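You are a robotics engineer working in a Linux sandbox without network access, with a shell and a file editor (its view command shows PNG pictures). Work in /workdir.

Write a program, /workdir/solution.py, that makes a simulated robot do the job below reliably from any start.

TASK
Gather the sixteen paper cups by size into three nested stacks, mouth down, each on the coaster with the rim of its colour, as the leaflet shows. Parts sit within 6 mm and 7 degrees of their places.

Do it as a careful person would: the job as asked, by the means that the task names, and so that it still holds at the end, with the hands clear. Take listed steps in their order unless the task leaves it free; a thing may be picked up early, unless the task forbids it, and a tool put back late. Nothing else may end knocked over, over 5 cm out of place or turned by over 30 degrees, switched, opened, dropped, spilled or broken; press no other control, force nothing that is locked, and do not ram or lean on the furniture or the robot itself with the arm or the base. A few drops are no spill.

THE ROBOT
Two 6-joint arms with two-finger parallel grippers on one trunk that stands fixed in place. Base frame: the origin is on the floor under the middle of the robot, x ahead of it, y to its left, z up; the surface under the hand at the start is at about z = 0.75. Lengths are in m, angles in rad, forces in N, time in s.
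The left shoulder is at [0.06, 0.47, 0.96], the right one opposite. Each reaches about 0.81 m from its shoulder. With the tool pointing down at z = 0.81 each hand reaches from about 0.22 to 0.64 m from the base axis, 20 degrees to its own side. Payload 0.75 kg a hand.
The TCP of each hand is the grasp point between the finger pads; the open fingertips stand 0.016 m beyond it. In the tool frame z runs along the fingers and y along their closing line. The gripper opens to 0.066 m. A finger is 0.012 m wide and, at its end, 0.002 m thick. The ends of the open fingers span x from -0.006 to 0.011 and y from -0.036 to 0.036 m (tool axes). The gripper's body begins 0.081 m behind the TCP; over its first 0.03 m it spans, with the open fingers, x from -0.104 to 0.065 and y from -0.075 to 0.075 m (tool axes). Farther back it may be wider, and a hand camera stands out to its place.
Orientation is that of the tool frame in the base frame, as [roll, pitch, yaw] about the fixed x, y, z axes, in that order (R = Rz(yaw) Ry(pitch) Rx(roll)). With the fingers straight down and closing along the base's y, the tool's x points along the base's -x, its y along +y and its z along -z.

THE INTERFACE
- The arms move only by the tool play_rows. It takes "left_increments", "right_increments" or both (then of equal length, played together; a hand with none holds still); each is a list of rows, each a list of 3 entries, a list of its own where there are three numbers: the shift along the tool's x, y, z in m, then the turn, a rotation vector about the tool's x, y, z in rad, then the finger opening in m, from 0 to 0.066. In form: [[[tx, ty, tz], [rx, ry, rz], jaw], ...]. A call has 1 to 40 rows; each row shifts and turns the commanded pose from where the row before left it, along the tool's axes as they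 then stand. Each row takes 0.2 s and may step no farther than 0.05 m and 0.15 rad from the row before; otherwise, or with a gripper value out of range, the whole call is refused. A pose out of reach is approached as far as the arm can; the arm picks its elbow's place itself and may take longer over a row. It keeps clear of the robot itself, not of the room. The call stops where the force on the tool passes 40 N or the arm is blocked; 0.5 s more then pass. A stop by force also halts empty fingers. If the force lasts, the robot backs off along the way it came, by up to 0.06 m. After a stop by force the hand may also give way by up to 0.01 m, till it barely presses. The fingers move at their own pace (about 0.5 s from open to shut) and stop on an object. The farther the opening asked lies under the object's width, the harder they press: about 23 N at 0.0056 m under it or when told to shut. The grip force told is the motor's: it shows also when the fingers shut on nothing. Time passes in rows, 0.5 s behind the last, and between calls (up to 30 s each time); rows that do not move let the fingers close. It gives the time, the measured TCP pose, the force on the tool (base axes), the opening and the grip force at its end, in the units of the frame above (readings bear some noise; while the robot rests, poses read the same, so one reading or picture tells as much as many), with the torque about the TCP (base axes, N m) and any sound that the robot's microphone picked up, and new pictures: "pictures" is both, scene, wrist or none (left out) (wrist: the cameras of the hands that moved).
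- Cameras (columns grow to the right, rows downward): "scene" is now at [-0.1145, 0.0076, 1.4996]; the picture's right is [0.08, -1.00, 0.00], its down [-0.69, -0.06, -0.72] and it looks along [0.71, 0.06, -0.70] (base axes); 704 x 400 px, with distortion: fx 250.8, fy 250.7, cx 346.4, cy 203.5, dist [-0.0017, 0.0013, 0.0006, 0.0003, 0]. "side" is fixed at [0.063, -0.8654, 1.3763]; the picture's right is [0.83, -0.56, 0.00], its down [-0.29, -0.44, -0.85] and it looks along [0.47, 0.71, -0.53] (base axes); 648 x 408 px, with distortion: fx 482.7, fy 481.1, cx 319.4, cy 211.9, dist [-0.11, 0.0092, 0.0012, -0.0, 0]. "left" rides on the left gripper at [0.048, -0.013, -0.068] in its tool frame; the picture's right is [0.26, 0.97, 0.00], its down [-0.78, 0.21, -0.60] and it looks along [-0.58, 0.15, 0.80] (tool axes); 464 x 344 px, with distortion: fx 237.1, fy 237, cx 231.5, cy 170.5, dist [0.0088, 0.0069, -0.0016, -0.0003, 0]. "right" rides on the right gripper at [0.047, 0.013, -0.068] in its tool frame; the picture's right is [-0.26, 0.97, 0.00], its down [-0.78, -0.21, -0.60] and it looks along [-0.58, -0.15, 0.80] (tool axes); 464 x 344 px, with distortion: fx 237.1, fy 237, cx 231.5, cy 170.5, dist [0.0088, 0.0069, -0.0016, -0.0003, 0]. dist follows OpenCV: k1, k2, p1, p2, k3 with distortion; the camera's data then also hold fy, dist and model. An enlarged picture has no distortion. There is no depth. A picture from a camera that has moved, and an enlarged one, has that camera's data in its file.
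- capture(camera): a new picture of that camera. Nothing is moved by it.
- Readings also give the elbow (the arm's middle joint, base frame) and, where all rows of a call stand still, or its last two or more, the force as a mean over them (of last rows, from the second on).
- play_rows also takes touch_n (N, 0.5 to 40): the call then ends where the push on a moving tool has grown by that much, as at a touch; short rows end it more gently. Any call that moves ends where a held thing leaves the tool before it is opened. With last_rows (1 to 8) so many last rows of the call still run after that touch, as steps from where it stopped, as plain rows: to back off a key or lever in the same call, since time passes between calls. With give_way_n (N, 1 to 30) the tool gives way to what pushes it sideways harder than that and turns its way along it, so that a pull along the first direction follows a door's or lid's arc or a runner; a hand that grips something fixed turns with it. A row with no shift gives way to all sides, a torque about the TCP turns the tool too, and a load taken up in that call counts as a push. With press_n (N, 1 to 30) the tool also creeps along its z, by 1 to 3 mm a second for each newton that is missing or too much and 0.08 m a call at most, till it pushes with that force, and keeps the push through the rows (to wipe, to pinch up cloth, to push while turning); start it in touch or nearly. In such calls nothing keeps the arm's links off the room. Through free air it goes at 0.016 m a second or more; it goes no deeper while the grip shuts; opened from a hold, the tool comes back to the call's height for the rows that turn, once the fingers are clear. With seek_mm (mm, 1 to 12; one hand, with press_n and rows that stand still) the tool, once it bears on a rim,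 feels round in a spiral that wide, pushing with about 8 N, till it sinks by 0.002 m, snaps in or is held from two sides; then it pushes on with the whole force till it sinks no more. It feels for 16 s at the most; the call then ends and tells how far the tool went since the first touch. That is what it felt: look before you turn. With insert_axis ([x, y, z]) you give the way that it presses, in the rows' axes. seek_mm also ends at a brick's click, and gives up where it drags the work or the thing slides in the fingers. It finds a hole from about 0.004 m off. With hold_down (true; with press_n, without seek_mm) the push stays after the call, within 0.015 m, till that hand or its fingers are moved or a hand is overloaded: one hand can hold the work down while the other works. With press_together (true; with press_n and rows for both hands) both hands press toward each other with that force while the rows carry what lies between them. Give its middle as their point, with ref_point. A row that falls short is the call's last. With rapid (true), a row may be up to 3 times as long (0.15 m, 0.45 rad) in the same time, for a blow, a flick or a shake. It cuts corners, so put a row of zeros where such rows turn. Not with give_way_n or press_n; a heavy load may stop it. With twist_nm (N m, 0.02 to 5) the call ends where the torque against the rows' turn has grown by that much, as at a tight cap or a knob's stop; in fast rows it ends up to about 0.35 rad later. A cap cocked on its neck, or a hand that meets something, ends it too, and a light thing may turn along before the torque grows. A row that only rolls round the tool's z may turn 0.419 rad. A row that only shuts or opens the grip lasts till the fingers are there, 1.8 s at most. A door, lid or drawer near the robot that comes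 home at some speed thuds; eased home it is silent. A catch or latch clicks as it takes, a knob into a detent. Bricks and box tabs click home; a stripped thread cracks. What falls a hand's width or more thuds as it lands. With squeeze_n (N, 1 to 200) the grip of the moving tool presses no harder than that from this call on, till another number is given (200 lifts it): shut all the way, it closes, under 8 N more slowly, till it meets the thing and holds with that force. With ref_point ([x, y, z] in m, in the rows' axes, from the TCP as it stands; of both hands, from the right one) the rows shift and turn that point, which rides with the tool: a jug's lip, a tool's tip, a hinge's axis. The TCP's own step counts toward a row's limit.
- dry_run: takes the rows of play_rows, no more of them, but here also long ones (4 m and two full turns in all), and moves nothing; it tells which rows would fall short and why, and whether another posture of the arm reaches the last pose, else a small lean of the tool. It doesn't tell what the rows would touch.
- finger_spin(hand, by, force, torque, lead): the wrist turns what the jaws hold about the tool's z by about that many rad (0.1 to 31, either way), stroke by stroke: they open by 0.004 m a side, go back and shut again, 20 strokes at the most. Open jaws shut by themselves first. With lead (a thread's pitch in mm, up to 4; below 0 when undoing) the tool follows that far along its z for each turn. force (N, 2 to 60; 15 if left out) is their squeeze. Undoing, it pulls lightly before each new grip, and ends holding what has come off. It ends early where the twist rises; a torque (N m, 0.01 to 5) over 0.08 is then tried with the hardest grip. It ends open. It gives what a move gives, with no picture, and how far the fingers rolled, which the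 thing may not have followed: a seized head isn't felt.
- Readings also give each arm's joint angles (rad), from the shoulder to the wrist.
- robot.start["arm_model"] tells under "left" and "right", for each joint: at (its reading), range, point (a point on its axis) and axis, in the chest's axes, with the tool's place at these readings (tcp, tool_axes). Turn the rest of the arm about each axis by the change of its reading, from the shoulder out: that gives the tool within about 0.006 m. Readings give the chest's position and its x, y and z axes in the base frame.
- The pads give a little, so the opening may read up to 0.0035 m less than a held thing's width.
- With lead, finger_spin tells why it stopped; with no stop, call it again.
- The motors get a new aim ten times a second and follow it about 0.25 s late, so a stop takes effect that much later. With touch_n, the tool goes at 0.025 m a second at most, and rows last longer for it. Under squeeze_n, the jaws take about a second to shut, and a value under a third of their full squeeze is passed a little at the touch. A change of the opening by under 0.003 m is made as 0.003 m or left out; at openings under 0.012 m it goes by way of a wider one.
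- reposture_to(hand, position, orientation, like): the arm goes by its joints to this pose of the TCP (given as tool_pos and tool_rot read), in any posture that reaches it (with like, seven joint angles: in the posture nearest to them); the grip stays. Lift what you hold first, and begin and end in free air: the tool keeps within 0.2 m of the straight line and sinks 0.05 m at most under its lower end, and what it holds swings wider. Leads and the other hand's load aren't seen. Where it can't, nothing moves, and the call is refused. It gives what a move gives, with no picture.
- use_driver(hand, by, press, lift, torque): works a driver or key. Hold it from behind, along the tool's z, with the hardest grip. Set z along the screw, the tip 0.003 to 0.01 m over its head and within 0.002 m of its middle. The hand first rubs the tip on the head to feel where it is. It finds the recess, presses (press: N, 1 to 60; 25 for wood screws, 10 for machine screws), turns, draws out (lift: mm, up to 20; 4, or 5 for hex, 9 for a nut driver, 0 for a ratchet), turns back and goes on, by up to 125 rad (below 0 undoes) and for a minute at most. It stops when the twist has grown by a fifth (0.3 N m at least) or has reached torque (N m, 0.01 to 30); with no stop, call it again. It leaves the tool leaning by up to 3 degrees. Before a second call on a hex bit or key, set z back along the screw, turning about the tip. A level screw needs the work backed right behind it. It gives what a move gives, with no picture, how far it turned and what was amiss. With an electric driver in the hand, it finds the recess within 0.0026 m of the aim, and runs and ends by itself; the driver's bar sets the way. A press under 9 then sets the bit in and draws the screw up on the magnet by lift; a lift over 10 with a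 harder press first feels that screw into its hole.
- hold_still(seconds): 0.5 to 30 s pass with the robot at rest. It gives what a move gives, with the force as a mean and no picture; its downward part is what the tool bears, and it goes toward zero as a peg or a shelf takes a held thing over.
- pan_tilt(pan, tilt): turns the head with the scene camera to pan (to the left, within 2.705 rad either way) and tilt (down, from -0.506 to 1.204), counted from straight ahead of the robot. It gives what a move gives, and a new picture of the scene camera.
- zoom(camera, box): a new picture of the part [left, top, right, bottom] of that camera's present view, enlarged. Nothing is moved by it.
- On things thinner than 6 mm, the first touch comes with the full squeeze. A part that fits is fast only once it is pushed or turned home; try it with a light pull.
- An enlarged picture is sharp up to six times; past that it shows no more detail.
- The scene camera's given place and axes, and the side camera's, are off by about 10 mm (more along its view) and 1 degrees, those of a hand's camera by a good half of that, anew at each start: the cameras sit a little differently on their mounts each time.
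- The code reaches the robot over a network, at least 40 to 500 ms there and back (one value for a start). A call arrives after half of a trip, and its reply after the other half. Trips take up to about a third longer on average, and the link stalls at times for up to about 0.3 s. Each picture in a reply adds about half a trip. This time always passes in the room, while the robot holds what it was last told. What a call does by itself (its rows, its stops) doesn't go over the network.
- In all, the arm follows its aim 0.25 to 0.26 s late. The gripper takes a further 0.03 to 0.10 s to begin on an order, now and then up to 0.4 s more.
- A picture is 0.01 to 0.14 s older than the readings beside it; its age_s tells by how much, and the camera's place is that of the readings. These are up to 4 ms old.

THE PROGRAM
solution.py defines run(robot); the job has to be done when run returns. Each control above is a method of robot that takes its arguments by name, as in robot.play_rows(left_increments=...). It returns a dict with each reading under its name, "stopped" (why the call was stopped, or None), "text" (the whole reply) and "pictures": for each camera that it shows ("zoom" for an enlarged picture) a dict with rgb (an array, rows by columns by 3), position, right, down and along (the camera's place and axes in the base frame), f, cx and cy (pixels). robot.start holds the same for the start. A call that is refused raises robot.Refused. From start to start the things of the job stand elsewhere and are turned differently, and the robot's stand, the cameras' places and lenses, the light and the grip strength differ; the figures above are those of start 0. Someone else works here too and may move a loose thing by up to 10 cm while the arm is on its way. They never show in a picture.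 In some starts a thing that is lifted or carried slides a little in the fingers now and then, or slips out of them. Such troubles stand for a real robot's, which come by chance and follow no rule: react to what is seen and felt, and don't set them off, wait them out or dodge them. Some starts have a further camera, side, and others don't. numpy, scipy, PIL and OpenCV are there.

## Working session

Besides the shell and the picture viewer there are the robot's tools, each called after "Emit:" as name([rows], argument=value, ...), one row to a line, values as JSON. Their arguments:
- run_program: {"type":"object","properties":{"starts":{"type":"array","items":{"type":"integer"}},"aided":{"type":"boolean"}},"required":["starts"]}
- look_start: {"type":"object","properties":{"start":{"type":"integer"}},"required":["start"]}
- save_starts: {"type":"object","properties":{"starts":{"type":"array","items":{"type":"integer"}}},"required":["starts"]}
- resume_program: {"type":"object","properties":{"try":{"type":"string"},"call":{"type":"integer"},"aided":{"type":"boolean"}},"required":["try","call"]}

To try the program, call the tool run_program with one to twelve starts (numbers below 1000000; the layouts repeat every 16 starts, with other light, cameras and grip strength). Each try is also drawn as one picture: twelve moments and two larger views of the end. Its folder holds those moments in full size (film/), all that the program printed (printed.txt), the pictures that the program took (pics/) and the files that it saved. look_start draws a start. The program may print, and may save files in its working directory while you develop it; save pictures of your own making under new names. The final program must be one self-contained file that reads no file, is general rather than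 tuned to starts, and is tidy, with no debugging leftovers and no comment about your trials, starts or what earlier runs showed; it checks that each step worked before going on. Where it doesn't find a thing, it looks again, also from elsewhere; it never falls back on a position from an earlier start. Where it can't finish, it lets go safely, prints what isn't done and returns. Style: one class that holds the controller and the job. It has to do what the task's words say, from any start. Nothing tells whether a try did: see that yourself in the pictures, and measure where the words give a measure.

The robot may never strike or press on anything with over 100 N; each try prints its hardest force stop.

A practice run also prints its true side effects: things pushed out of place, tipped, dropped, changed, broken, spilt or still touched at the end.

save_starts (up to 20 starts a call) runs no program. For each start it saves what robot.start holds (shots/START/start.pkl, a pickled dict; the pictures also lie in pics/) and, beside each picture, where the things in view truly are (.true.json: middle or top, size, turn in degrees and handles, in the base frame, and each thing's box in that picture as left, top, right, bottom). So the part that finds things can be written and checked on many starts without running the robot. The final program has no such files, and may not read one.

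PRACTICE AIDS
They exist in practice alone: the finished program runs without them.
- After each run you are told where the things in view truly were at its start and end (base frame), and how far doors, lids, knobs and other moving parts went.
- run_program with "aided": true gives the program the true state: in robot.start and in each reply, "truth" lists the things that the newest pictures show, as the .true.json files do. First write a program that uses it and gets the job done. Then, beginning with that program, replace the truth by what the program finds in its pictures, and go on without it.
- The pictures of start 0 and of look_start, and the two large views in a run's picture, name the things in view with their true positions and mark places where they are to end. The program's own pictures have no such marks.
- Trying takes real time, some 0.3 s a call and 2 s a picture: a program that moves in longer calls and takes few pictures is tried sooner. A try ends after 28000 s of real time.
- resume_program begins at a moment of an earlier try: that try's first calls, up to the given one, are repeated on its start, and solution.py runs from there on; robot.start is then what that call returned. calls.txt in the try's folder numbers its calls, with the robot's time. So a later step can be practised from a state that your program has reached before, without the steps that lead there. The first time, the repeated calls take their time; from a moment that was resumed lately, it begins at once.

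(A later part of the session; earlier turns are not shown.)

```bash
cd /workdir && cat src/40_room.py src/50_survey.py
```

```text
    # ---------------------------------------------------------------- room to move

    def unexplained(self, view, ground):
        """Which places on the table show in a view as neither the table, the tray nor a known cup."""
        pixels = self.project(view, ground)
        odd = self.inside(view, pixels) & (self.sample(cv2.medianBlur(view.colour["table"], 5), pixels) < 0.5)
        odd &= self.tray_distance(ground) > 0.015
        for cup in self.all_cups():
            odd &= ~self.hidden(ground, view.pose[:3, 3], cup, 0.007)
        return ndimage.binary_opening(odd, np.ones((2, 2)))

    def map_clutter(self, wide, views):
        """Maps the table top, and the room that things other than the cups and the tray may take up on it."""
        cell, corner = 0.01, np.array([0.1, -0.85, TABLE + 0.005])
        grid = corner + cell * np.moveaxis(np.mgrid[0:85, 0:170, 0:32], 0, -1)
        ground, solid = grid[:, :, 0] - 0.005 * UP, np.ones(grid.shape[:3], bool)
        bare = np.zeros(ground.shape[:2], bool)
        for view in [wide] + views:
            table = self.lit_table(view)
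            bare |= self.sample(table, self.project(view, ground)) > 0.5
            solid[solid] = self.sample(cv2.erode(table, np.ones((3, 3))), self.project(view, grid[solid])) < 0.5
        patches, _ = ndimage.label(ndimage.binary_opening(bare))
        large = np.argwhere((patches > 0) & (np.bincount(patches.ravel())[patches] > 100))
        top = cv2.fillConvexPoly(np.zeros(bare.shape, np.uint8), cv2.convexHull(large[:, ::-1].astype(np.int32)), 1) > 0
        behind = np.maximum.accumulate(ndimage.binary_erosion(top, iterations=3), 0)
        taken = ndimage.binary_dilation(self.unexplained(wide, ground) & behind & ~bare, iterations=5, mask=~bare)
        for cup in self.all_cups():
            taken &= self.cup_distance(cup, ground + (cup.end[2] + cup.axis[2] * CUPS[cup.kind].height / 2 - TABLE) * UP) > 0.02
        taken = ndimage.binary_opening(taken & behind, np.ones((3, 3)))
        solid = np.logical_and.accumulate(solid, 2) & taken[..., None]
        solid[:13, :, :9] = True
        self.clutter = Data(cell=cell, corner=corner, solid=solid,
                            distance=cell * (ndimage.distance_transform_edt(~solid) - 0.5),
                            free=cell * ndimage.distance_transform_edt(top & ~taken))

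    def tray_distance(self, points):
        local = (points - np.r_[self.tray.place, TABLE]) @ about(2, self.tray.yaw)
        beyond = abs(local) - [TRAY.length, TRAY.width, TRAY.rim]
        return length(np.maximum(beyond, 0)) + np.minimum(beyond.max(-1), 0)

    @staticmethod
    def cup_distance(cup, points):
        size = CUPS[cup.kind]
        offset = points - cup.end
        along = offset @ cup.axis
        radial = np.sqrt(np.maximum(dot(offset, offset) - along ** 2, 0))
        side = radial - size.end - (size.wall - size.end) * np.clip(along / size.height, 0, 1)
        ends = np.maximum(-along, along - size.height)
        body = np.hypot(np.maximum(side, 0), np.maximum(ends, 0)) + np.minimum(np.maximum(side, ends), 0)
        return np.minimum(body, np.hypot(radial - size.lip, along - size.height + size.roll) - size.roll)

    def clearance(self, points, radii, cups, ground=True):
        """Least distance of sets of balls from all that stands about; height over the table counts double."""
        cells = np.moveaxis((points - self.clutter.corner) / self.clutter.cell, -1, 0)
        distance = ndimage.map_coordinates(self.clutter.distance, cells, order=1, mode="nearest")
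        distance += self.clutter.cell * np.maximum(cells[2] - self.clutter.distance.shape[2], 0)
        if ground:
            distance = np.minimum(distance, np.minimum(2 * (points[..., 2] - TABLE) - radii, self.tray_distance(points)))
        low = points[..., 2] - radii < max([cup.end[2] for cup in cups], default=0) + 0.12
        near, least = points[low], distance[low]
        for cup in cups:
            least = np.minimum(least, self.cup_distance(cup, near))
        distance[low] = least
        return (distance - radii).min(-1)

    @staticmethod
    def hand_balls(jaw):
        finger = FINGER + [0, jaw / 2, 0, 0]
        return np.vstack([PALM, finger, finger * [1, -1, 1, 1]])

    @staticmethod
    def cup_balls(kind):
        """Balls that fill a cup, in its own frame: from the closed end, z towards the mouth."""
        size, angle = CUPS[kind], np.arange(10) * np.pi / 5
        return np.array([[(radius - ball) * np.cos(a), (radius - ball) * np.sin(a), z, ball] for a in angle
                         for radius, z, ball in ((size.end + 0.002, 0.009, 0.01),
                                                 ((size.end + size.wall) / 2 + 0.001, size.height / 2, 0.014),
                                                 (size.lip + 0.003, size.height - 0.007, 0.008))])

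    def room_for(self, cup, others):
        """Least distance of a resting cup from other cups and from the clutter."""
        balls = self.cup_balls(cup.kind)
        return self.clearance(carry(self.cup_frame(cup), balls[:, :3]), balls[:, 3], others, ground=False)

    def arm_balls(self, arm, q, balls):
        """Middles and radii of balls that ride on the tool and of those that fill the forearm, at joint readings."""
        elbow, wrist, _ = self.links(arm, q)
        fore = wrist[:, None] + np.array([0.17, 0.35, 0.55, 0.8])[:, None] * (elbow - wrist)[:, None]
        return np.concatenate([carry(self.true_pose(arm, q), balls[:, :3]), fore], 1), np.r_[balls[:, 3], [0.045] * 4]

    def arm_clearance(self, arm, q, cups, jaw=OPEN, laden=True):
        """Least distance of the forearm, the hand and what it holds from everything else, at joint readings."""
        balls = self.hand_balls(jaw)
        if laden and arm.held:
            load = self.cup_balls(arm.held.kind)
            balls = np.vstack([balls, np.c_[carry(arm.held.pose, load[:, :3]), load[:, 3]]])
        return self.clearance(*self.arm_balls(arm, q, balls), cups)

    def raised(self, arm, q, height, inward=0.0):
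        """Joint readings with the tool at least that high, drawn in so far or as far as the arm's length demands."""
        pose = self.true_pose(arm, q)
        missing = height - pose[2, 3]
        if missing <= 0:
            return q
        way = unit((arm.shoulder - pose[:3, 3] + arm.hand * pose[:3, 2]) * [1, 1, 0])
        shifts = missing * UP + np.outer(inward + np.arange(16) * 0.01, way)
        options, room = self.joints_for(arm, moved(np.tile(pose, (16, 1, 1)), shifts))
        good = (room > 0) & (abs(options - q).max(1) < 1.2)
        return options[good.argmax()] if good.any() else q - [0, missing / 0.55, 0, 0, 0, 0]

    def travel(self, arm, goal, speed=0.2):
        """Goes to joint readings by the lowest way that keeps clear of everything."""
        cups, best, chosen = self.all_cups(), -np.inf, None
        first, last = self.arm_clearance(arm, np.array([arm.joints, goal]), cups)
        for inward, height in product((0, 0.04), TABLE + np.array([0, 0.1, 0.13, 0.16, 0.19, 0.22, 0.25, 0.28, 0.32, 0.37])):
            corners = [arm.joints, *(self.raised(arm, q, height, inward) for q in (arm.joints, goal)), goal]
            path = np.vstack([np.linspace(a, b, int(abs(b - a).max() / 0.025) + 2)[1:] for a, b in zip(corners, corners[1:])])
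            places, clear = self.true_pose(arm, path)[:, :3, 3], self.arm_clearance(arm, path, cups)
            wanted = np.minimum(first + 0.3 * length(places - places[0]), last + 0.3 * length(places - places[-1])) - 0.003
            spare = (clear - np.minimum(wanted, 0.03)).min()
            if spare > best and (clear > np.minimum(wanted - 0.01, 0.005)).all():
                best, chosen = spare, path
            if best >= 0:
                break
        if chosen is None:
            raise Trouble(f"no clear way for the {arm.name} arm")
        self.follow(arm, chosen, speed)

    # ---------------------------------------------------------------- looking with the head

    def all_cups(self):
        """The cups that stand about: the loose ones and those in the stacks."""
        return self.loose + [cup for stack in self.stacks.values() for cup in stack]

    def around(self, cup):
        """The cups that stand elsewhere than a cup and its stack."""
        return [other for other in self.all_cups() if length(other.place - cup.place) > 0.02]

    def forget(self, cup):
        self.loose = [other for other in self.loose if length(other.place - cup.place) > 0.02]

    def missing(self):
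        cups = self.all_cups() + [arm.held for arm in self.arms if arm.held]
        return {kind: size.count - sum(cup.kind == kind for cup in cups) for kind, size in CUPS.items()}

    def head_zoom(self, points):
        """An enlarged picture of the scene camera that shows the points."""
        pixels = self.project(self.head, points)
        middle, span = (pixels.min(0) + pixels.max(0)) / 2, np.ptp(pixels, axis=0)
        span = self.head.size * np.clip((span / self.head.size).max(), 1 / 6, 1) - 1
        corner = np.clip(middle - span / 2, 0, self.head.size - 1 - span)
        reply = self.robot.zoom(camera="scene", box=np.r_[corner, corner + span].tolist())
        view = self.develop("scene", reply["pictures"]["zoom"])
        view.pose = self.head.pose
        self.cover_arms(view)
        return view

    def cover_arms(self, view):
        """Marks as covered what is dull grey and lies where the arms are."""
        near = np.zeros(view.covered.shape, np.uint8)
        for arm in self.arms:
            points, radii = self.arm_balls(arm, arm.joints[None], PALM)
            sizes = (radii + 0.015) * view.f[0] / length(points[0] - view.pose[:3, 3])
            for pixel, size in zip(self.project(view, points[0]), sizes):
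                cv2.circle(near, pixel.round().astype(int).tolist(), int(size), 1, -1)
        bright = view.rgb.max(2)
        grey = near * (bright < 100) * (np.ptp(view.rgb, axis=2) < 0.2 * bright)
        grey = cv2.dilate(cv2.morphologyEx(grey, cv2.MORPH_OPEN, np.ones((9, 9))), np.ones((7, 7)))
        view.covered = np.maximum(view.covered, grey)

    @staticmethod
    def extent(thing):
        """Corners of a box around a cup or the tray."""
        box = np.array([[x, y, z] for x in (-1, 1) for y in (-1, 1) for z in (0, 1)])
        if thing.kind == "tray":
            return carry(frame(about(2, thing.yaw), np.r_[thing.place, TABLE]), box * [TRAY.length + 0.01, TRAY.width + 0.01, 0.02])
        return np.r_[thing.place, TABLE] + box * [0.055, 0.055, thing.floor - TABLE + CUPS[thing.kind].height]

    def closeups(self, things):
        """Pictures at the best magnification that together show the things."""
        views, left = [], sorted(things, key=lambda thing: thing.place[1])
        while left:
            points, later = self.extent(left[0]), []
            for thing in left[1:]:
                both = np.vstack([points, self.extent(thing)])
                if (np.ptp(self.project(self.head, both), axis=0) < self.head.size / 5).all():
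                    points = both
                else:
                    later.append(thing)
            views.append(self.head_zoom(points))
            left = later
        return views

    def overview(self):
        return self.head_zoom(np.array([[x, y, TABLE] for x in AREA[0] for y in AREA[1]]))

    def best_view(self, views, thing):
        corners = self.extent(thing)
        return max(views, key=lambda view: self.inside(view, self.project(view, corners), -5).mean() + 1e-5 * view.f[0])

    def first_survey(self, pan, tilt):
        """Finds the tray and the cups, and from the standing cups how the scene camera truly hangs over the table."""
        self.loose, self.tray = [], None
        self.head = self.develop("scene", self.take(self.robot.pan_tilt(pan=pan, tilt=tilt))["pictures"]["scene"])
        wide = self.overview()
        cups = self.detect(wide, [], self.missing(), ["down"], AREA, 0.4)
        if len(cups) < 3:
            raise Trouble("no standing cups in sight")
        views = [wide] + self.closeups(cups)
        for reaches in ((8, 6, 4, 3), (3, 2, 2)):
            cups, _ = self.adjust(views, cups, [1e-5, 1e-5, 0.02, 0.02, 0.02, 1e-5], 0.03, reaches)
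            cups = [cup for cup in cups if self.judge(self.best_view(views, cup), cup, cups) > 0.6]
        self.head.pose, self.loose = wide.pose, cups
        self.tray = self.settle([wide], self.search_tray(wide, AREA, np.arange(72) * np.pi / 36), cups, (8, 6, 4, 3))
        self.find_missing(wide)
        self.check_tray(wide)
        return wide

    def displaced(self, views, thing, others):
        """Whether the views clearly show that a cup or the tray is no longer at its place."""
        fits = [self.support(view, self.settle([view], thing, others, (6, 4, 2), self.on_table(thing, 0.003)), others)
                for view in views]
        edges, shares = np.transpose(fits)
        return shares.max() > 0.4 and edges[shares > 0.2].max() < 0.3

    def unmoved(self, view, cup, within):
        """Whether a cup is within so much of its place, as far as a view can tell."""
        others = self.around(cup)
        seen = self.settle([view], cup, others)
        edges, share = self.support(view, seen, others)
        return share < 0.4 or (edges > 0.5 and length(np.r_[seen.end - cup.end, 0.05 * (seen.axis - cup.axis)]) < within)

    def survey(self):
        """With the arms aside, checks that everything is where it was, and finds what is not."""
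        wide = self.overview()
        self.loose = [cup for cup in self.loose if self.unmoved(wide, cup, 0.004)]
        close = self.check_tray(wide)
        for kind, stack in self.stacks.items():
            if stack and not self.unmoved(close, stack[-1], 0.0025):
                self.inspect(kind)
        self.find_missing(wide)
        if self.missing() != self.lost:
            for kind, stack in self.stacks.items():
                if stack and self.missing()[kind]:
                    self.inspect(kind)
            self.search()
        self.lost = self.missing()
        self.loose = [self.look_closer(cup) if self.propped(cup) and not cup.measured else cup for cup in self.loose]

    def check_tray(self, wide):
        """Follows the tray, with its stacks, if it has moved; gives a close picture of them."""
        def closeup():
            tops = [self.stacked(kind, self.coaster(self.tray, kind), size.count) for kind, size in CUPS.items()]
            return self.head_zoom(np.vstack([self.extent(thing) for thing in [self.tray] + tops]))

        old, view = self.tray, closeup()
        self.tray = self.settle([view], old, self.all_cups())
        if self.support(view, self.tray, self.all_cups())[0] > 0.6:
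            return view
        rough = self.search_tray(wide, old.place[:, None] + [-0.15, 0.15], old.yaw + np.linspace(-1, 1, 41))
        self.tray = self.settle([wide], rough, self.all_cups(), (8, 6, 4, 3))
        view = closeup()
        self.tray = self.settle([view], self.snap(view, self.tray, self.all_cups(), 0.008), self.all_cups())
        if self.support(view, self.tray, self.all_cups())[0] < 0.4:
            self.tray = old
            raise Trouble("the tray is not in sight")
        for kind, stack in self.stacks.items():
            if stack:
                self.set_stack(kind, stack[-1].place + self.coaster(self.tray, kind) - self.coaster(old, kind), len(stack))
        return view

    def find_missing(self, wide):
        """Adds the cups that a view shows beside the known ones, each checked in a close picture."""
        for _ in range(2):
            if not any(self.missing().values()):
                return
            spare = {kind: count + (count > 0) for kind, count in self.missing().items()}
            new = self.detect(wide, self.all_cups(), spare, STATES, AREA, 0.4)
            views, known = self.closeups(new), self.all_cups()
            new = [self.reconsider(self.best_view(views, cup), cup, known + new) for cup in new]
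            for cup in sorted(new, key=lambda cup: -cup.score):
                if cup.score > 0.55 and self.missing()[cup.kind] > 0 and not any(self.clash(cup, other) for other in self.all_cups()):
                    self.loose.append(cup)

    def reconsider(self, view, cup, others):
        """The best reading of a cup from a close picture: where it was thought to be, or lying some other way."""
        others = [other for other in others if other is not cup]
        best = self.settle([view], cup, others)
        if self.judge(view, best, others) < 0.8:
            area = cup.place[:, None] + [-0.05, 0.05]
            missing = {kind: int(kind == cup.kind) for kind in CUPS}
            for rival in self.detect(view, others, missing, STATES, area, best.score):
                best = rival
        return best

    # ---------------------------------------------------------------- looking with a hand

    def hand_view(self, arm):
        """A new picture of a hand's camera, placed by the arm's model."""
        self.send(arm, [arm.command] * 2)
        view = self.develop(arm.name, self.robot.capture(camera=arm.name)["pictures"][arm.name])
        view.pose = view.told = self.true_pose(arm) @ self.camera_on_hand(arm, arm.errors)
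        corners = np.vstack([FINGER[:, :3] + FINGER[:, 3:] * way for way in np.vstack([np.eye(3), -np.eye(3)])])
        corners = corners[corners[:, 2] > -0.055] + [0, self.width(arm) / 2, 0]
        for side in (-1, 1):
            pixels = self.project(view, carry(self.true_pose(arm), corners * [1, side, 1]))
            cv2.fillConvexPoly(view.covered, cv2.convexHull(pixels.round().astype(np.int32)), 1)
        return view

    def view_from(self, arm, q):
        """A picture of a hand's camera from other joint readings; None if the arm does not get there."""
        try:
            self.travel(arm, q)
        except Trouble as trouble:
            print(trouble)
            self.anchor(arm)
            return None
        return self.hand_view(arm)

    def in_view(self, view, things):
        return [thing for thing in things if self.visible(view, thing, things, 16).share > 0.15]

    def locate(self, arm, view, doubt):
        """Finds a hand camera's true place from the known things in its picture, and learns the arm's errors by it."""
        things = self.loose + [stack[-1] for stack in self.stacks.values() if stack] + [self.tray]
        if doubt > 0.02:
            self.aim(view, things[:-1], doubt)
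        prior = [doubt / 5] * 3 + [doubt / 2] * 3
        for reaches in ((10, 7, 5) if doubt > 0.02 else (5, 4), (3, 2, 2)):
            things = self.in_view(view, things)
            if len(things) < 2:
                return False
            things, spread = self.adjust([view], things, prior, 0.0005, reaches)
            fits = np.array([self.support(view, thing, things) for thing in things])
            things = [thing for thing, (share, _) in zip(things, fits) if share > 0.55]
        good = fits[:, 0] > 0.55
        if good.sum() < 2 or fits[good, 1].sum() < max(1.2, 0.6 * fits[:, 1].sum()):
            view.pose = view.told
            return False
        sharp = np.linalg.cholesky(np.linalg.inv(spread + np.diag([0.0004] * 3 + [0.0015] * 3) ** 2)).T
        arm.shots.append(Data(joints=arm.joints, way=arm.way, pose=view.pose, sharp=sharp))
        self.learn(arm)
        return True

    def calibrate(self, arm):
        """Looks at the cups from postures that differ in every joint; gives the views that could be placed."""
        views, middle = [], np.mean([cup.place for cup in self.loose], 0)
        for x, across, height, swing, tilt, roll in (
                (0.36, 0.16, 0.26, 0.0, 0.1, 0.0), (0.42, 0.08, 0.23, 0.4, 0.5, -0.5), (0.5, 0.2, 0.22, -0.6, 0.5, 0.5),
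                (0.34, 0.3, 0.22, 0.3, 0.25, 0.9), (0.5, 0.05, 0.24, 0.0, 0.65, 1.4), (0.48, 0.12, 0.22, 0.5, 0.8, 2.6),
                (0.45, 0.32, 0.25, 0.9, 0.7, 2.0), (0.4, 0.12, 0.22, -1.0, 0.6, -1.2), (0.5, 0.1, 0.23, -0.4, 0.75, -2.6),
                (0.3, 0.1, 0.21, -0.3, 0.3, -0.6)):
            place = np.array([x, 0.5 * middle[1] - arm.sign * across, TABLE + height])
            heading = np.arctan2(*(place - arm.shoulder)[1::-1])
            q, room = self.joints_for(arm, self.pointing(place, heading + arm.sign * swing, tilt, arm.sign * roll))
            if room < 0.05 or self.arm_clearance(arm, q[None], self.all_cups())[0] < 0.04:
                continue
            view = self.view_from(arm, q)
            if view and self.locate(arm, view, 0.2 if len(arm.shots) < 2 else 0.08):
                views.append(view)
        return views

    def look_over_clutter(self, arm):
        """Views from high over an arm's own side, which show how tall the things there are."""
        views = []
        for x, out, heading in ((0.24, 0.2, 1.0), (0.36, 0.27, 1.4), (0.46, 0.2, 1.8), (0.42, 0.08, 1.2)):
            place = np.array([x, arm.shoulder[1] - arm.sign * out, TABLE + 0.37])
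            q, room = self.joints_for(arm, self.pointing(place, arm.sign * heading, 0.3))
            cells = np.argwhere(self.clutter.solid[:, :, 12]) * self.clutter.cell + self.clutter.corner[:2]
            if room > 0.05 and (length(cells - place[:2]) < 0.3).any():
                views.append(self.view_from(arm, q))
        return [view for view in views if view]

    def peek(self, point, distance):
        """A picture from straight above a point, by the free hand that gets there best; None if neither does."""
        cameras = frame(about(2, STANDING_SPINS) @ about(0, np.pi), point + distance * UP)
        options = []
        for arm in self.arms:
            q, room = self.joints_for(arm, cameras @ np.linalg.inv(self.camera_on_hand(arm, arm.errors)))
            ease = np.minimum(room - 0.03, 5 * (self.arm_clearance(arm, q, self.all_cups()) - 0.03)).clip(max=0.25)
            options += [(one - 0.05 * abs(joints[[3, 5]]).sum(), arm, joints) for one, joints in zip(ease, q)
                        if one > 0 and not arm.held]
        if not options:
            return None
        _, arm, q = max(options, key=lambda option: option[0])
        view = self.view_from(arm, q)
        self.park(arm)
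        return view

    def search(self):
        """Looks for missing cups from above, first where the stacks hide the table from the head."""
        for x, y in product((0.62, 0.38), self.tray.place[1] + np.array([0, -0.2, 0.2, -0.38, 0.38])):
            if not any(self.missing().values()):
                return
            view = self.peek(np.array([x, np.clip(y, *AREA[1]), TABLE]), 0.3)
            if view:
                self.loose += self.detect(view, self.all_cups(), self.missing(), STATES, AREA, 0.55)

    def look_closer(self, cup):
        """A cup that may be propped up, as the head and a hand's camera over it show it."""
        cup.measured = True
        hand = self.peek(np.r_[cup.place, TABLE + 0.05], 0.22)
        if not hand:
            return cup
        views, others = [self.head_zoom(self.extent(cup)), hand], self.around(cup)
        sight = self.head.pose[:3, 3] - cup.end
        lifted = [self.shifted(cup, np.r_[sight * (TABLE + height - cup.floor) / sight[2], 0, 0]) for height in (0, 0.008, 0.016)]
        tries = [self.settle(views, self.snap(hand, one, others, 0.01), others, (8, 6, 4, 3, 2), play=0.001) for one in lifted]
        return max([cup] + tries, key=lambda one: self.agreement(views, one, others))

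    def stacked(self, kind, place, level):
        """A cup in a stack, the lowest being at level 0."""
        cup = self.new_cup(kind, "down", place, floor=TABLE + TRAY.cork + level * CUPS[kind].rise)
        cup.loose = False
        return cup

    def set_stack(self, kind, place, count):
        self.stacks[kind] = [self.stacked(kind, place, level) for level in range(count)]

    def measure_stack(self, kind, hand):
        """Counts and places a stack from a hand's picture and one of the head; tells whether they show it."""
        size, stack = CUPS[kind], self.stacks[kind]
        place, others, found = stack[-1].place, self.around(stack[-1]), []
        head = self.head_zoom(self.extent(self.stacked(kind, place, size.count + 3)))
        for level in range(size.count + 5):
            views = [head, Data(**vars(hand))]
            top = self.snap(head, self.stacked(kind, place, level), others, 0.004)
            top = self.settle(views, top, others, (8, 6, 4, 3, 2), [0.004, 0.004, 0.004, 0.03, 0.03], 0.0005)
            found.append((self.agreement(views, top, others) + 0.05 * (level == len(stack) - 1), top))
        agreement, top = max(found, key=lambda one: one[0])
        self.note("stack", [hand, head], cup=stack[-1], seen=top, agreement=agreement, info=f"floor {top.floor - TABLE:.4f} axis {top.axis} off {1000 * (top.place - self.coaster(self.tray, kind)).round(4)}")
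        if agreement < 0.6:
            return False
        count = round((top.floor - TABLE - TRAY.cork) / size.rise) + 1
        self.set_stack(kind, top.place, int(np.clip(count, 1, len(stack) + self.missing()[kind])))
        if abs(top.floor - self.stacks[kind][-1].floor) < 0.0035 and length(top.axis[:2]) < 0.04:
            self.set_stack(kind, self.settle([head], self.stacks[kind][-1], others).place, len(self.stacks[kind]))
        else:
            self.stacks[kind][-1] = top
        return True

    def inspect(self, kind):
        """Looks at a stack that seems to have changed; if it is not there, its cups count as missing."""
        top = self.stacks[kind][-1]
        for distance in (0.2, 0.26):
            view = self.peek(top.end, distance)
            if view is None or self.measure_stack(kind, view):
                return
        self.stacks[kind] = []

    def held_cup(self, arm):
        """The cup in a hand, where it is believed to be, and by how much the fingers squash it."""
        tool, size = self.true_pose(arm), CUPS[arm.held.kind]
        pose = tool @ arm.held.pose
        depth = dot(carry(tool, TIP * UP) - pose[:3, 3], pose[:3, 2])
        diameter = 2 * (size.end + (size.wall - size.end) * depth / size.height)
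        return Data(kind=arm.held.kind, state="held", tool=tool, end=pose[:3, 3], axis=pose[:3, 2],
                    squash=min(1, self.width(arm) / diameter))

    def agreement(self, views, cup, others):
        """Share of a cup's outline, over all that the views show of it, that lies on edges."""
        edges, shares = np.transpose([self.support(view, cup, others) for view in views])
        return edges @ shares / max(shares.sum(), 0.4)

    def measure_held(self, arm, hand, head):
        """Finds how the cup sits in the fingers and how far the arm is off, if the pictures show it."""
        cup, others, best = self.held_cup(arm), self.all_cups(), 0.35
        steady = abs(self.width(arm) - arm.held.width) < 0.0005
        arm.held.width, arm.held.seen = self.width(arm), False
        tries = [(cup, [0.001, 0.001, 0.001, 0.015, 0.005], 0.08 * steady)]
        for view in (hand, head):
            slid = self.snap(view, self.snap(view, cup, others, 0.016), others, 0.005)
            tries.append((slid, [0.005, 0.005, 0.001, 0.06, 0.01], 0))
        for start, prior, favour in tries:
            views = [hand, Data(**vars(head))]
            seen = self.settle(views, start, others, (8, 6, 4, 3, 2), prior, 0.0015)
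            agreement = self.agreement(views, seen, others)
            if agreement + favour > best:
                best, arm.held.seen = agreement + favour, True
                arm.held.pose, arm.held.drift = self.in_hand(cup.tool, seen), gap(views[1].pose, head.pose)[:3]

    @staticmethod
    def in_hand(tool, cup):
        """A cup's frame as seen from the tool, with its y along the closing line."""
        across = unit(np.cross(tool[:3, 1], cup.axis))
        return np.linalg.inv(tool) @ frame(np.c_[across, np.cross(cup.axis, across), cup.axis], cup.end)
```

```bash
cd /workdir && cat src/60_plan.py src/70_handle.py
```

```text
    # ---------------------------------------------------------------- choosing grasps

    @staticmethod
    def cup_frame(cup):
        """A resting cup's own frame: at its closed end, z towards its mouth, y level."""
        across = unit(np.cross([-np.sin(cup.yaw), np.cos(cup.yaw), 0], cup.axis))
        return frame(np.c_[across, np.cross(cup.axis, across), cup.axis], cup.end)

    @staticmethod
    def holds(kind):
        """The tool's poses in a cup's frame for all the grasps, which take it near its closed end."""
        lean, beyond, mouthward, _ = GRASPS.T
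        steep = ramp(abs(lean), 0.3, 1.9)
        depth = 0.011 + 0.011 * steep if kind == "white" else 0.014 + 0.015 * steep + mouthward
        return frame(about(1, lean), np.outer(depth, UP)) @ frame(np.eye(3), np.outer(beyond - TIP, UP))

    @staticmethod
    def opening(kind, hold):
        """How wide the fingers open for a hold: fully where they pass the cup's lip."""
        return np.where(hold[..., 2, 2] < -0.35, OPEN, min(OPEN, 2 * CUPS[kind].end + 0.014))

    @staticmethod
    def backed(pose, distance):
        """Tool poses drawn back along the fingers."""
        return moved(pose, -distance * pose[..., :3, 2])

    def grasp_costs(self, arm, cup, holds, others, lift):
        """For each hold and each spin about a resting cup's axis, the tool's pose and how risky it is."""
        spins = LYING_SPINS if cup.state == "side" else STANDING_SPINS
        poses = self.cup_frame(cup) @ frame(about(2, spins), np.zeros(3)) @ holds[:, None]
        costs = np.full(poses.shape[:2], np.inf)
        jaws = np.broadcast_to(self.opening(cup.kind, holds)[:, None], costs.shape)
        possible = (poses[..., 2, 2] < -0.2) & self.inverse(arm, moved(poses, -0.03 * unit(cup.end - arm.shoulder)))[1]
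        for jaw in np.unique(jaws[possible]):
            usable = possible & (jaws == jaw)
            chosen = poses[usable]
            q, room = self.joints_for(arm, np.stack([chosen, self.backed(chosen, APPROACH / 2), self.backed(chosen, APPROACH),
                                                     moved(chosen, lift / 2 * UP), moved(chosen, lift * UP)]))
            swing, room = abs(q - q[0]).max((0, 2)), room.min(0)
            reached = (room > 0.03) & (swing < 1.0)
            usable[usable] = reached
            if not reached.any():
                continue
            q, chosen = q[:, reached], chosen[reached]
            clear = self.arm_clearance(arm, q.reshape(-1, 6), others, jaw, False).reshape(len(q), -1).min(0)
            balls = self.hand_balls(jaw)
            balls = balls[balls[:, 2] < -0.015]
            own = (self.cup_distance(cup, carry(chosen, balls[:, :3])) - balls[:, 3]).min(-1)
            cost = (4 * ramp(clear, 0.022, 0.002) ** 2 + 2 * ramp(own, 0.004, 0.0) + ramp(room[reached], 0.25, 0.03)
                    + swing[reached] + 0.5 * (1 + chosen[:, 2, 2]) + 2 * abs(chosen[:, 2, 1]) + 0.08 * abs(q[0][:, [3, 5]]).sum(1))
            costs[usable] = np.where((clear > 0.003) & (own > 0), cost, np.inf)
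        return poses, costs

    # ---------------------------------------------------------------- planning a cup's way

    def seat(self, kind):
        """A cup where the next one of its kind is to stand, from how high it comes down and how far it is let fall."""
        stack, place = self.stacks[kind], self.coaster(self.tray, kind)
        if stack:
            inward = place - stack[-1].place
            place = stack[-1].place + unit(inward) * min(length(inward), NUDGE)
        seat = self.stacked(kind, place, len(stack))
        seat.lift, seat.drop = (CUPS[kind].height + 0.002, 0.016) if stack else (0.03, 0.002)
        seat.risk = 0
        return seat

    def spots(self, kind, others, lying):
        """Cups as they could be put down on the free parts of the table."""
        grid = np.stack(np.meshgrid(np.arange(0.27, 0.67, 0.01), np.arange(-0.6, 0.5, 0.01)), -1).reshape(-1, 2)
        cells = ((grid - self.clutter.corner[:2]) / self.clutter.cell).T
        edge = ndimage.map_coordinates(self.clutter.free, cells, order=1)
        points = np.c_[grid, np.full(len(grid), TABLE + 0.01)]
        room = np.minimum.reduce([edge - 0.005, self.tray_distance(points)]
                                 + [self.cup_distance(cup, points + [[[0, 0, 0]], [[0, 0, 0.025]]]).min(0) for cup in others])
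        patch = np.floor((grid - grid[0]) / 0.1 + 1e-6) @ [1, 10]
        balls, spots = self.cup_balls(kind), []
        for index in (np.argmax(room * (patch == one)) for one in np.unique(patch[room > CUPS[kind].lip + 0.012])):
            options = [("down", 0)] + [("side", yaw) for yaw in STANDING_SPINS[::2] if lying and edge[index] > 0.075]
            for state, yaw in options:
                spot = self.new_cup(kind, state, grid[index], yaw)
                shadow = carry(self.cup_frame(spot), balls[:, :3]) * [1, 1, 0] + TABLE * UP
                clear = min(self.room_for(spot, others), self.tray_distance(shadow).min() - 0.005)
                spot.lift, spot.drop = 0.035, 0.002
                spot.risk = 0.7 * (state == "side") + ramp(clear, 0.035, 0.01)
                if clear > 0.01:
                    spots.append(spot)
        return spots

    def hold_costs(self, cup, others, lift):
        """For each arm and each grasp in turn, how risky it is to take a resting cup, or to leave it so."""
        near = [other for other in others if 0.02 < length(other.place - cup.place) < 0.35]
        holds, risks = self.holds(cup.kind), GRASPS[:, 3]
        return np.concatenate([self.grasp_costs(arm, cup, holds, near, lift)[1].min(1) + risks for arm in self.arms])

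    def taking_costs(self, cup, others):
        """The risks of all grasps on a cup, higher for those that have already failed there."""
        costs = self.hold_costs(cup, others, LIFT)
        for place, choice in self.failed:
            costs[choice] += 2 * (length(place - cup.place) < 0.02)
        return costs

    def stops(self, kind, cup, spots):
        """The seat and the spots, the risk of each grasp at each of them, and that of going on from there."""
        others, seat = [other for other in self.all_cups() if other is not cup], self.seat(kind)
        stops = [seat] + spots
        costs = np.array([self.hold_costs(stop, others, stop.lift) for stop in stops])
        steps = (costs[:, None] + costs).min(2) + MOVE
        free = self.room_for(seat, [other for other in self.loose if other is not cup]) > 0
        risks, left = np.array([stop.risk for stop in stops]), np.r_[0 if free else np.inf, np.full(len(spots), np.inf)]
        for _ in range(2):
            left[1:] = (steps + risks + left).min(1)[1:]
        return stops, costs, risks + left

    def move(self, cup, choice, target, cost):
        return Data(cup=cup, arm=self.arms[choice // len(GRASPS)], hold=self.holds(cup.kind)[choice % len(GRASPS)],
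                    choice=choice, target=target, cost=cost)

    def route(self, cup, relay):
        """The first move of a cup's safest way to its stack, with up to two stops on the table if relay is set."""
        others = self.around(cup)
        first = self.taking_costs(cup, others)
        spots = self.spots(cup.kind, others, cup.state != "down") if relay and np.isfinite(first).any() else []
        stops, costs, onward = self.stops(cup.kind, cup, spots)
        totals = first + costs + onward[:, None]
        stop, choice = np.unravel_index(totals.argmin(), totals.shape)
        return self.move(cup, choice, stops[stop], totals.min())

    def urgency(self, cup):
        """How much riskier it gets to take a cup once the stack of its kind has grown."""
        others, place = self.around(cup), self.coaster(self.tray, cup.kind)
        full = [self.stacked(cup.kind, place, level) for level in (0, CUPS[cup.kind].count - 1)]
        later = self.hold_costs(cup, [other for other in others if other.kind != cup.kind] + full, LIFT).min()
        return min(later, 8) - min(self.hold_costs(cup, others, LIFT).min(), 8)

    def plan(self, kind):
        """The best move for any loose cup of a kind, or None."""
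        cups = [cup for cup in self.loose if cup.kind == kind]
        urgent = [cup for cup in cups if len(cups) > 1 and self.urgency(cup) > 0.5]
        for group, relay in product((urgent, cups), (False, True)):
            best = min((self.route(cup, relay) for cup in group), key=lambda move: move.cost, default=None)
            if best and best.cost < (np.inf if relay else MOVE + 1):
                return best
        return None

    def unblock(self, kind):
        """A move that takes some other cup out of the way of a cup of this kind or of its seat, or None."""
        for cup in [cup for cup in self.loose if cup.kind == kind] + [self.seat(kind)]:
            near = [other for other in self.loose if other.kind != kind and length(other.place - cup.place) < 0.14]
            for other in sorted(near, key=lambda other: length(other.place - cup.place)):
                others = self.around(other)
                first = self.taking_costs(other, others)
                spots = [spot for spot in self.spots(other.kind, others, other.state != "down")
                         if length(spot.place - cup.place) > 0.18]
                stops, costs, onward = self.stops(other.kind, other, spots)
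                totals = first + costs + np.r_[np.inf, np.minimum(onward[1:], 20)][:, None]
                stop, choice = np.unravel_index(totals.argmin(), totals.shape)
                if np.isfinite(totals.min()):
                    return self.move(other, choice, stops[stop], totals.min())
        return None

    def destination(self, arm, may_stack):
        """The best place for the cup in a hand, as it now sits there."""
        kind, hold = arm.held.kind, np.linalg.inv(arm.held.pose)
        stops, _, onward = self.stops(kind, None, self.spots(kind, self.all_cups(), True))
        costs = np.array([self.grasp_costs(arm, stop, hold[None], self.around(stop), stop.lift)[1].min() for stop in stops])
        totals = costs + np.r_[onward[0] if may_stack else np.inf, np.minimum(onward[1:], 20)]
        if not np.isfinite(totals.min()):
            raise Trouble(f"no place for the {kind} cup in the {arm.name} hand")
        return stops[totals.argmin()]

    # ---------------------------------------------------------------- handling a cup

    def park(self, arm):
        """Takes an arm aside, out of whatever it was doing."""
        if arm.command is None:
            self.anchor(arm)
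        if arm.held and not self.holding(arm):
            arm.held = None
        if arm.escape is not None:
            goal, arm.escape = arm.escape, None
            self.slide(arm, goal, 0.04)
        if abs(arm.joints - arm.rest).max() > 0.1:
            self.travel(arm, arm.rest)
            self.anchor(arm)
        if not arm.held and arm.jaw != OPEN:
            self.grip(arm, OPEN)

    def holding(self, arm):
        return self.held_cup(arm).squash > 0.6

    def look(self, arm, cup):
        """Pictures of a hand's camera and, enlarged around a cup, of the scene camera."""
        middle = cup.end + cup.axis * CUPS[cup.kind].height / 2
        return [self.hand_view(arm), self.head_zoom(middle + 0.08 * np.vstack([np.eye(3), -np.eye(3)]))]

    def check_around(self, views, place, held=()):
        """Makes sure that the things near a place have not been moved; each may raise the alarm only once."""
        things = self.loose + [stack[-1] for stack in self.stacks.values() if stack] + [self.tray]
        for thing in things:
            others = [*held, *(self.all_cups() if thing is self.tray else self.around(thing))]
            if length(thing.place - place) < 0.2 and not thing.doubted and self.displaced(views, thing, others):
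                thing.doubted = True
                raise Trouble(f"something has moved at {thing.place.round(2)}")

    def best_pose(self, arm, cup, hold, lift):
        """The tool's safest pose for a hold on a resting cup."""
        poses, costs = self.grasp_costs(arm, cup, hold[None], self.around(cup), lift)
        if not np.isfinite(costs.min()):
            raise Trouble(f"no room for the {arm.name} hand")
        return poses[0, costs[0].argmin()]

    def sight(self, hand, head, cup, span, least):
        """A cup as a hand's camera sees it from close by, within span of where it was and with the least trust."""
        others, prior = self.around(cup), self.on_table(cup, span / 2)
        prior[2] += 0.002
        near, far = (self.settle([hand], self.snap(hand, cup, others, reach), others, prior=prior) for reach in (span, 0.02))
        (edges, share), (rival, _), (witness, seen) = (self.support(view, one, others) for view, one in
                                                       ((hand, near), (hand, far), (head, cup)))
        self.note("sight", [hand, head], cup=cup, seen=near, fits=[edges, share, rival, witness, seen])
        witness *= ramp(seen, 0.1, 0.3)
        trust = (edges + 0.5 * witness) * (share > 0.15 and rival < edges + 0.15)
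        if trust > 0.6:
            self.loose = [near if other is cup else other for other in self.loose]
            return near
        if trust > least or witness > 0.6:
            return cup
        self.forget(cup)
        raise Trouble(f"the {cup.kind} cup is not where it was")

    def close_on(self, arm, cup, hold, lift):
        """Brings the open fingers round a cup, led by the hand's camera, and shuts them gently."""
        grasp = self.best_pose(arm, cup, hold, lift)
        relative = np.linalg.inv(self.cup_frame(cup)) @ grasp
        self.travel(arm, self.joints_for(arm, self.backed(grasp, APPROACH))[0])
        self.grip(arm, self.opening(cup.kind, hold))
        for distance, span, least in ((0.6 * APPROACH, 0.008, 0.6), (0, 0.003, 0.35)):
            views = self.look(arm, cup)
            cup = self.sight(*views, cup, span, least)
            self.check_around(views, cup.place)
            grasp = self.cup_frame(cup) @ relative
            arm.escape = self.backed(grasp, APPROACH)
            self.slide(arm, self.backed(grasp, distance), 0.03)
            self.trim(arm, self.backed(grasp, distance))
        self.grip(arm, 0, squeeze_n=SQUEEZE)
        arm.held = Data(kind=cup.kind, pose=self.in_hand(self.true_pose(arm), cup), width=self.width(arm),
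                        drift=np.zeros(3), seen=True)
        arm.held.pose[1, 3] = 0
        if not self.holding(arm):
            raise Trouble(f"the {arm.name} hand has missed the {cup.kind} cup")

    def pick(self, move):
        """Takes a cup and lifts it."""
        arm = move.arm
        self.close_on(arm, move.cup, move.hold, LIFT)
        self.forget(move.cup)
        arm.escape = moved(self.true_pose(arm), LIFT * UP)
        self.slide(arm, arm.escape, 0.04)
        arm.escape = None
        self.watch_held(arm)

    def watch_held(self, arm):
        """Measures how the cup sits in the hand; gives the pictures and how far its mouth has slid."""
        before, mouth = arm.held.pose, CUPS[arm.held.kind].height * UP
        views = self.look(arm, self.held_cup(arm))
        if not self.holding(arm):
            raise Trouble(f"the {arm.name} hand has lost the {arm.held.kind} cup")
        self.measure_held(arm, *views)
        slid = length(carry(arm.held.pose, mouth) - carry(before, mouth))
        self.note("held", views, cup=self.held_cup(arm), agreement=self.agreement(views, self.held_cup(arm), self.all_cups()) * (1 if arm.held.seen else -1), slid=slid, before=before, pose=arm.held.pose, info=(1000 * arm.held.drift).round(1))
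        return views, slid

    def lower(self, arm, aim, height, speed=0.03):
        """Brings the held cup to a height over the pose it is to have."""
        goal = moved(aim, height * UP - arm.held.drift) @ np.linalg.inv(arm.held.pose)
        self.slide(arm, goal, speed)
        self.trim(arm, goal)

    def hover(self, arm, target):
        """Lines the held cup up over its target; gives the pose that the cup is to have."""
        for _ in range(4):
            pose = self.best_pose(arm, target, np.linalg.inv(arm.held.pose), target.lift)
            aim = pose @ arm.held.pose
            self.travel(arm, self.joints_for(arm, moved(pose, (target.lift + 0.015) * UP))[0], 0.15)
            views, slid = self.watch_held(arm)
            self.check_around(views, target.place, [self.held_cup(arm)])
            if slid < 0.006:
                self.lower(arm, aim, target.lift)
                if self.watch_held(arm)[1] < 0.004 and (arm.held.seen or target.loose):
                    return aim
        raise Trouble(f"the {target.kind} cup is not seen to sit still in the hand")

    def place(self, arm, target):
        """Sets the held cup down on its target, and checks the stack if that is where it goes."""
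        aim = self.hover(arm, target)
        self.lower(arm, aim, target.lift)
        arm.escape = self.true_pose(arm)
        self.lower(arm, aim, target.lift - 0.022, 0.025)
        if self.watch_held(arm)[1] > 0.006:
            raise Trouble(f"the {target.kind} cup has shifted on the way down")
        try:
            self.lower(arm, aim, target.drop, 0.025)
        except Trouble as trouble:
            print(trouble)
            self.anchor(arm)
        (self.loose if target.loose else self.stacks[target.kind]).append(target)
        self.release(arm, not target.loose)

    def release(self, arm, on_stack):
        """Opens the fingers and takes the arm aside; a stack is measured on the way."""
        kind, hold = arm.held.kind, np.linalg.inv(arm.held.pose)
        arm.held, arm.escape = None, self.backed(self.true_pose(arm), APPROACH)
        self.grip(arm, self.opening(kind, hold))
        self.slide(arm, arm.escape, 0.04)
        arm.escape, view = None, self.hand_view(arm)
        self.park(arm)
        if on_stack and not self.measure_stack(kind, view):
            self.inspect(kind)

    def stack_error(self, kind):
        """The shift that takes the top cup of a stack to its place, and whether it is too far off to be left so."""
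        stack = self.stacks[kind]
        if not stack:
            return np.zeros(3), False
        top, proper = stack[-1], self.stacked(kind, self.coaster(self.tray, kind), len(stack) - 1)
        shift = proper.end - top.end + (proper.axis - top.axis) * CUPS[kind].height / 2
        return shift, length(shift) > 0.0045 or length(top.axis[:2]) > 0.07

    def straighten(self, kind):
        """Takes a stack by its top cup and eases it into its place."""
        top = self.stacks[kind][-1]
        costs = self.hold_costs(top, self.all_cups(), 0)
        move = self.move(top, costs.argmin(), None, costs.min())
        try:
            self.close_on(move.arm, top, move.hold, 0)
            goal = moved(self.true_pose(move.arm), self.stack_error(kind)[0])
            self.slide(move.arm, goal, 0.015)
            self.trim(move.arm, goal)
        finally:
            if move.arm.held:
                if move.arm.command is None:
                    self.anchor(move.arm)
                self.release(move.arm, True)

    # ---------------------------------------------------------------- the job

    def attempt(self, action, *arguments):
        """Runs an action and gives its result; if it runs into trouble, tells what that was and gives None."""
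        try:
            return action(*arguments)
        except Exception as trouble:
            print(trouble)
            return None

    def prepare(self, pan, tilt):
        """Takes the arms aside, finds the things of the job, and learns the arms' errors and the free room."""
        for arm in self.arms:
            arm.shots, arm.errors = [], ARM_USUAL.copy()
            self.anchor(arm)
            self.follow(arm, [self.raised(arm, arm.joints, TABLE + 0.33), arm.rest], 0.2)
        wide, views = self.first_survey(pan, tilt), []
        self.map_clutter(wide, views)
        for arm in self.arms:
            views += self.calibrate(arm) + self.look_over_clutter(arm)
            self.park(arm)
            if len(arm.shots) < 4:
                raise Trouble(f"the {arm.name} hand's camera shows too little of what the head sees")
        self.map_clutter(wide, views)
        return True

    def step(self, kind, straightened):
        """Looks at the table and does the next thing for one stack; tells whether there was anything to do."""
        for arm in self.arms:
            self.park(arm)
        self.survey()
        for arm in self.arms:
            if arm.held:
                self.place(arm, self.destination(arm, arm.held.kind == kind and arm.held.seen))
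                return True
        count = len(self.stacks[kind])
        if self.stack_error(kind)[1] and straightened.count(count) < 2:
            straightened.append(count)
            self.straighten(kind)
            return True
        if not any(cup.kind == kind for cup in self.loose) or self.missing()[kind] > 1:
            return False
        move = self.plan(kind) or self.unblock(kind)
        if move:
            self.announce(move)
            self.failed.append((move.cup.place, move.choice))
            self.pick(move)
            self.place(move.arm, move.target)
            self.failed.pop()
        return move is not None

    def done(self, kind):
        return len(self.stacks[kind]) == CUPS[kind].count and not self.stack_error(kind)[1]

    def build(self, kind):
        """Works on one stack until nothing more can be done for it."""
        straightened = []
        for _ in range(STEPS):
            if self.attempt(self.step, kind, straightened) is False:
                return

    def let_go(self, arm):
        """Puts down a cup that a hand still holds, and takes the arm aside."""
        self.park(arm)
        if arm.held:
            self.place(arm, self.destination(arm, False))
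        return True

    def work(self):
        """Builds the stacks in the leaflet's order, and once more any that is then not finished."""
        if not any(self.attempt(self.prepare, pan, tilt) for pan, tilt in HEAD_POSES):
            print("Not done: no cup is stacked.")
            return
        for kind in 2 * list(CUPS):
            if not self.done(kind):
                self.build(kind)
        for arm in self.arms:
            if not any(self.attempt(self.let_go, arm) for _ in range(3)):
                print(f"Not done: the {arm.name} hand is not clear.")
        for kind, size in CUPS.items():
            if not self.done(kind):
                print(f"Not done: the {kind} stack has {len(self.stacks[kind])} of {size.count} cups"
                      f"{' and is out of place' if self.stack_error(kind)[1] else ''}.")
```

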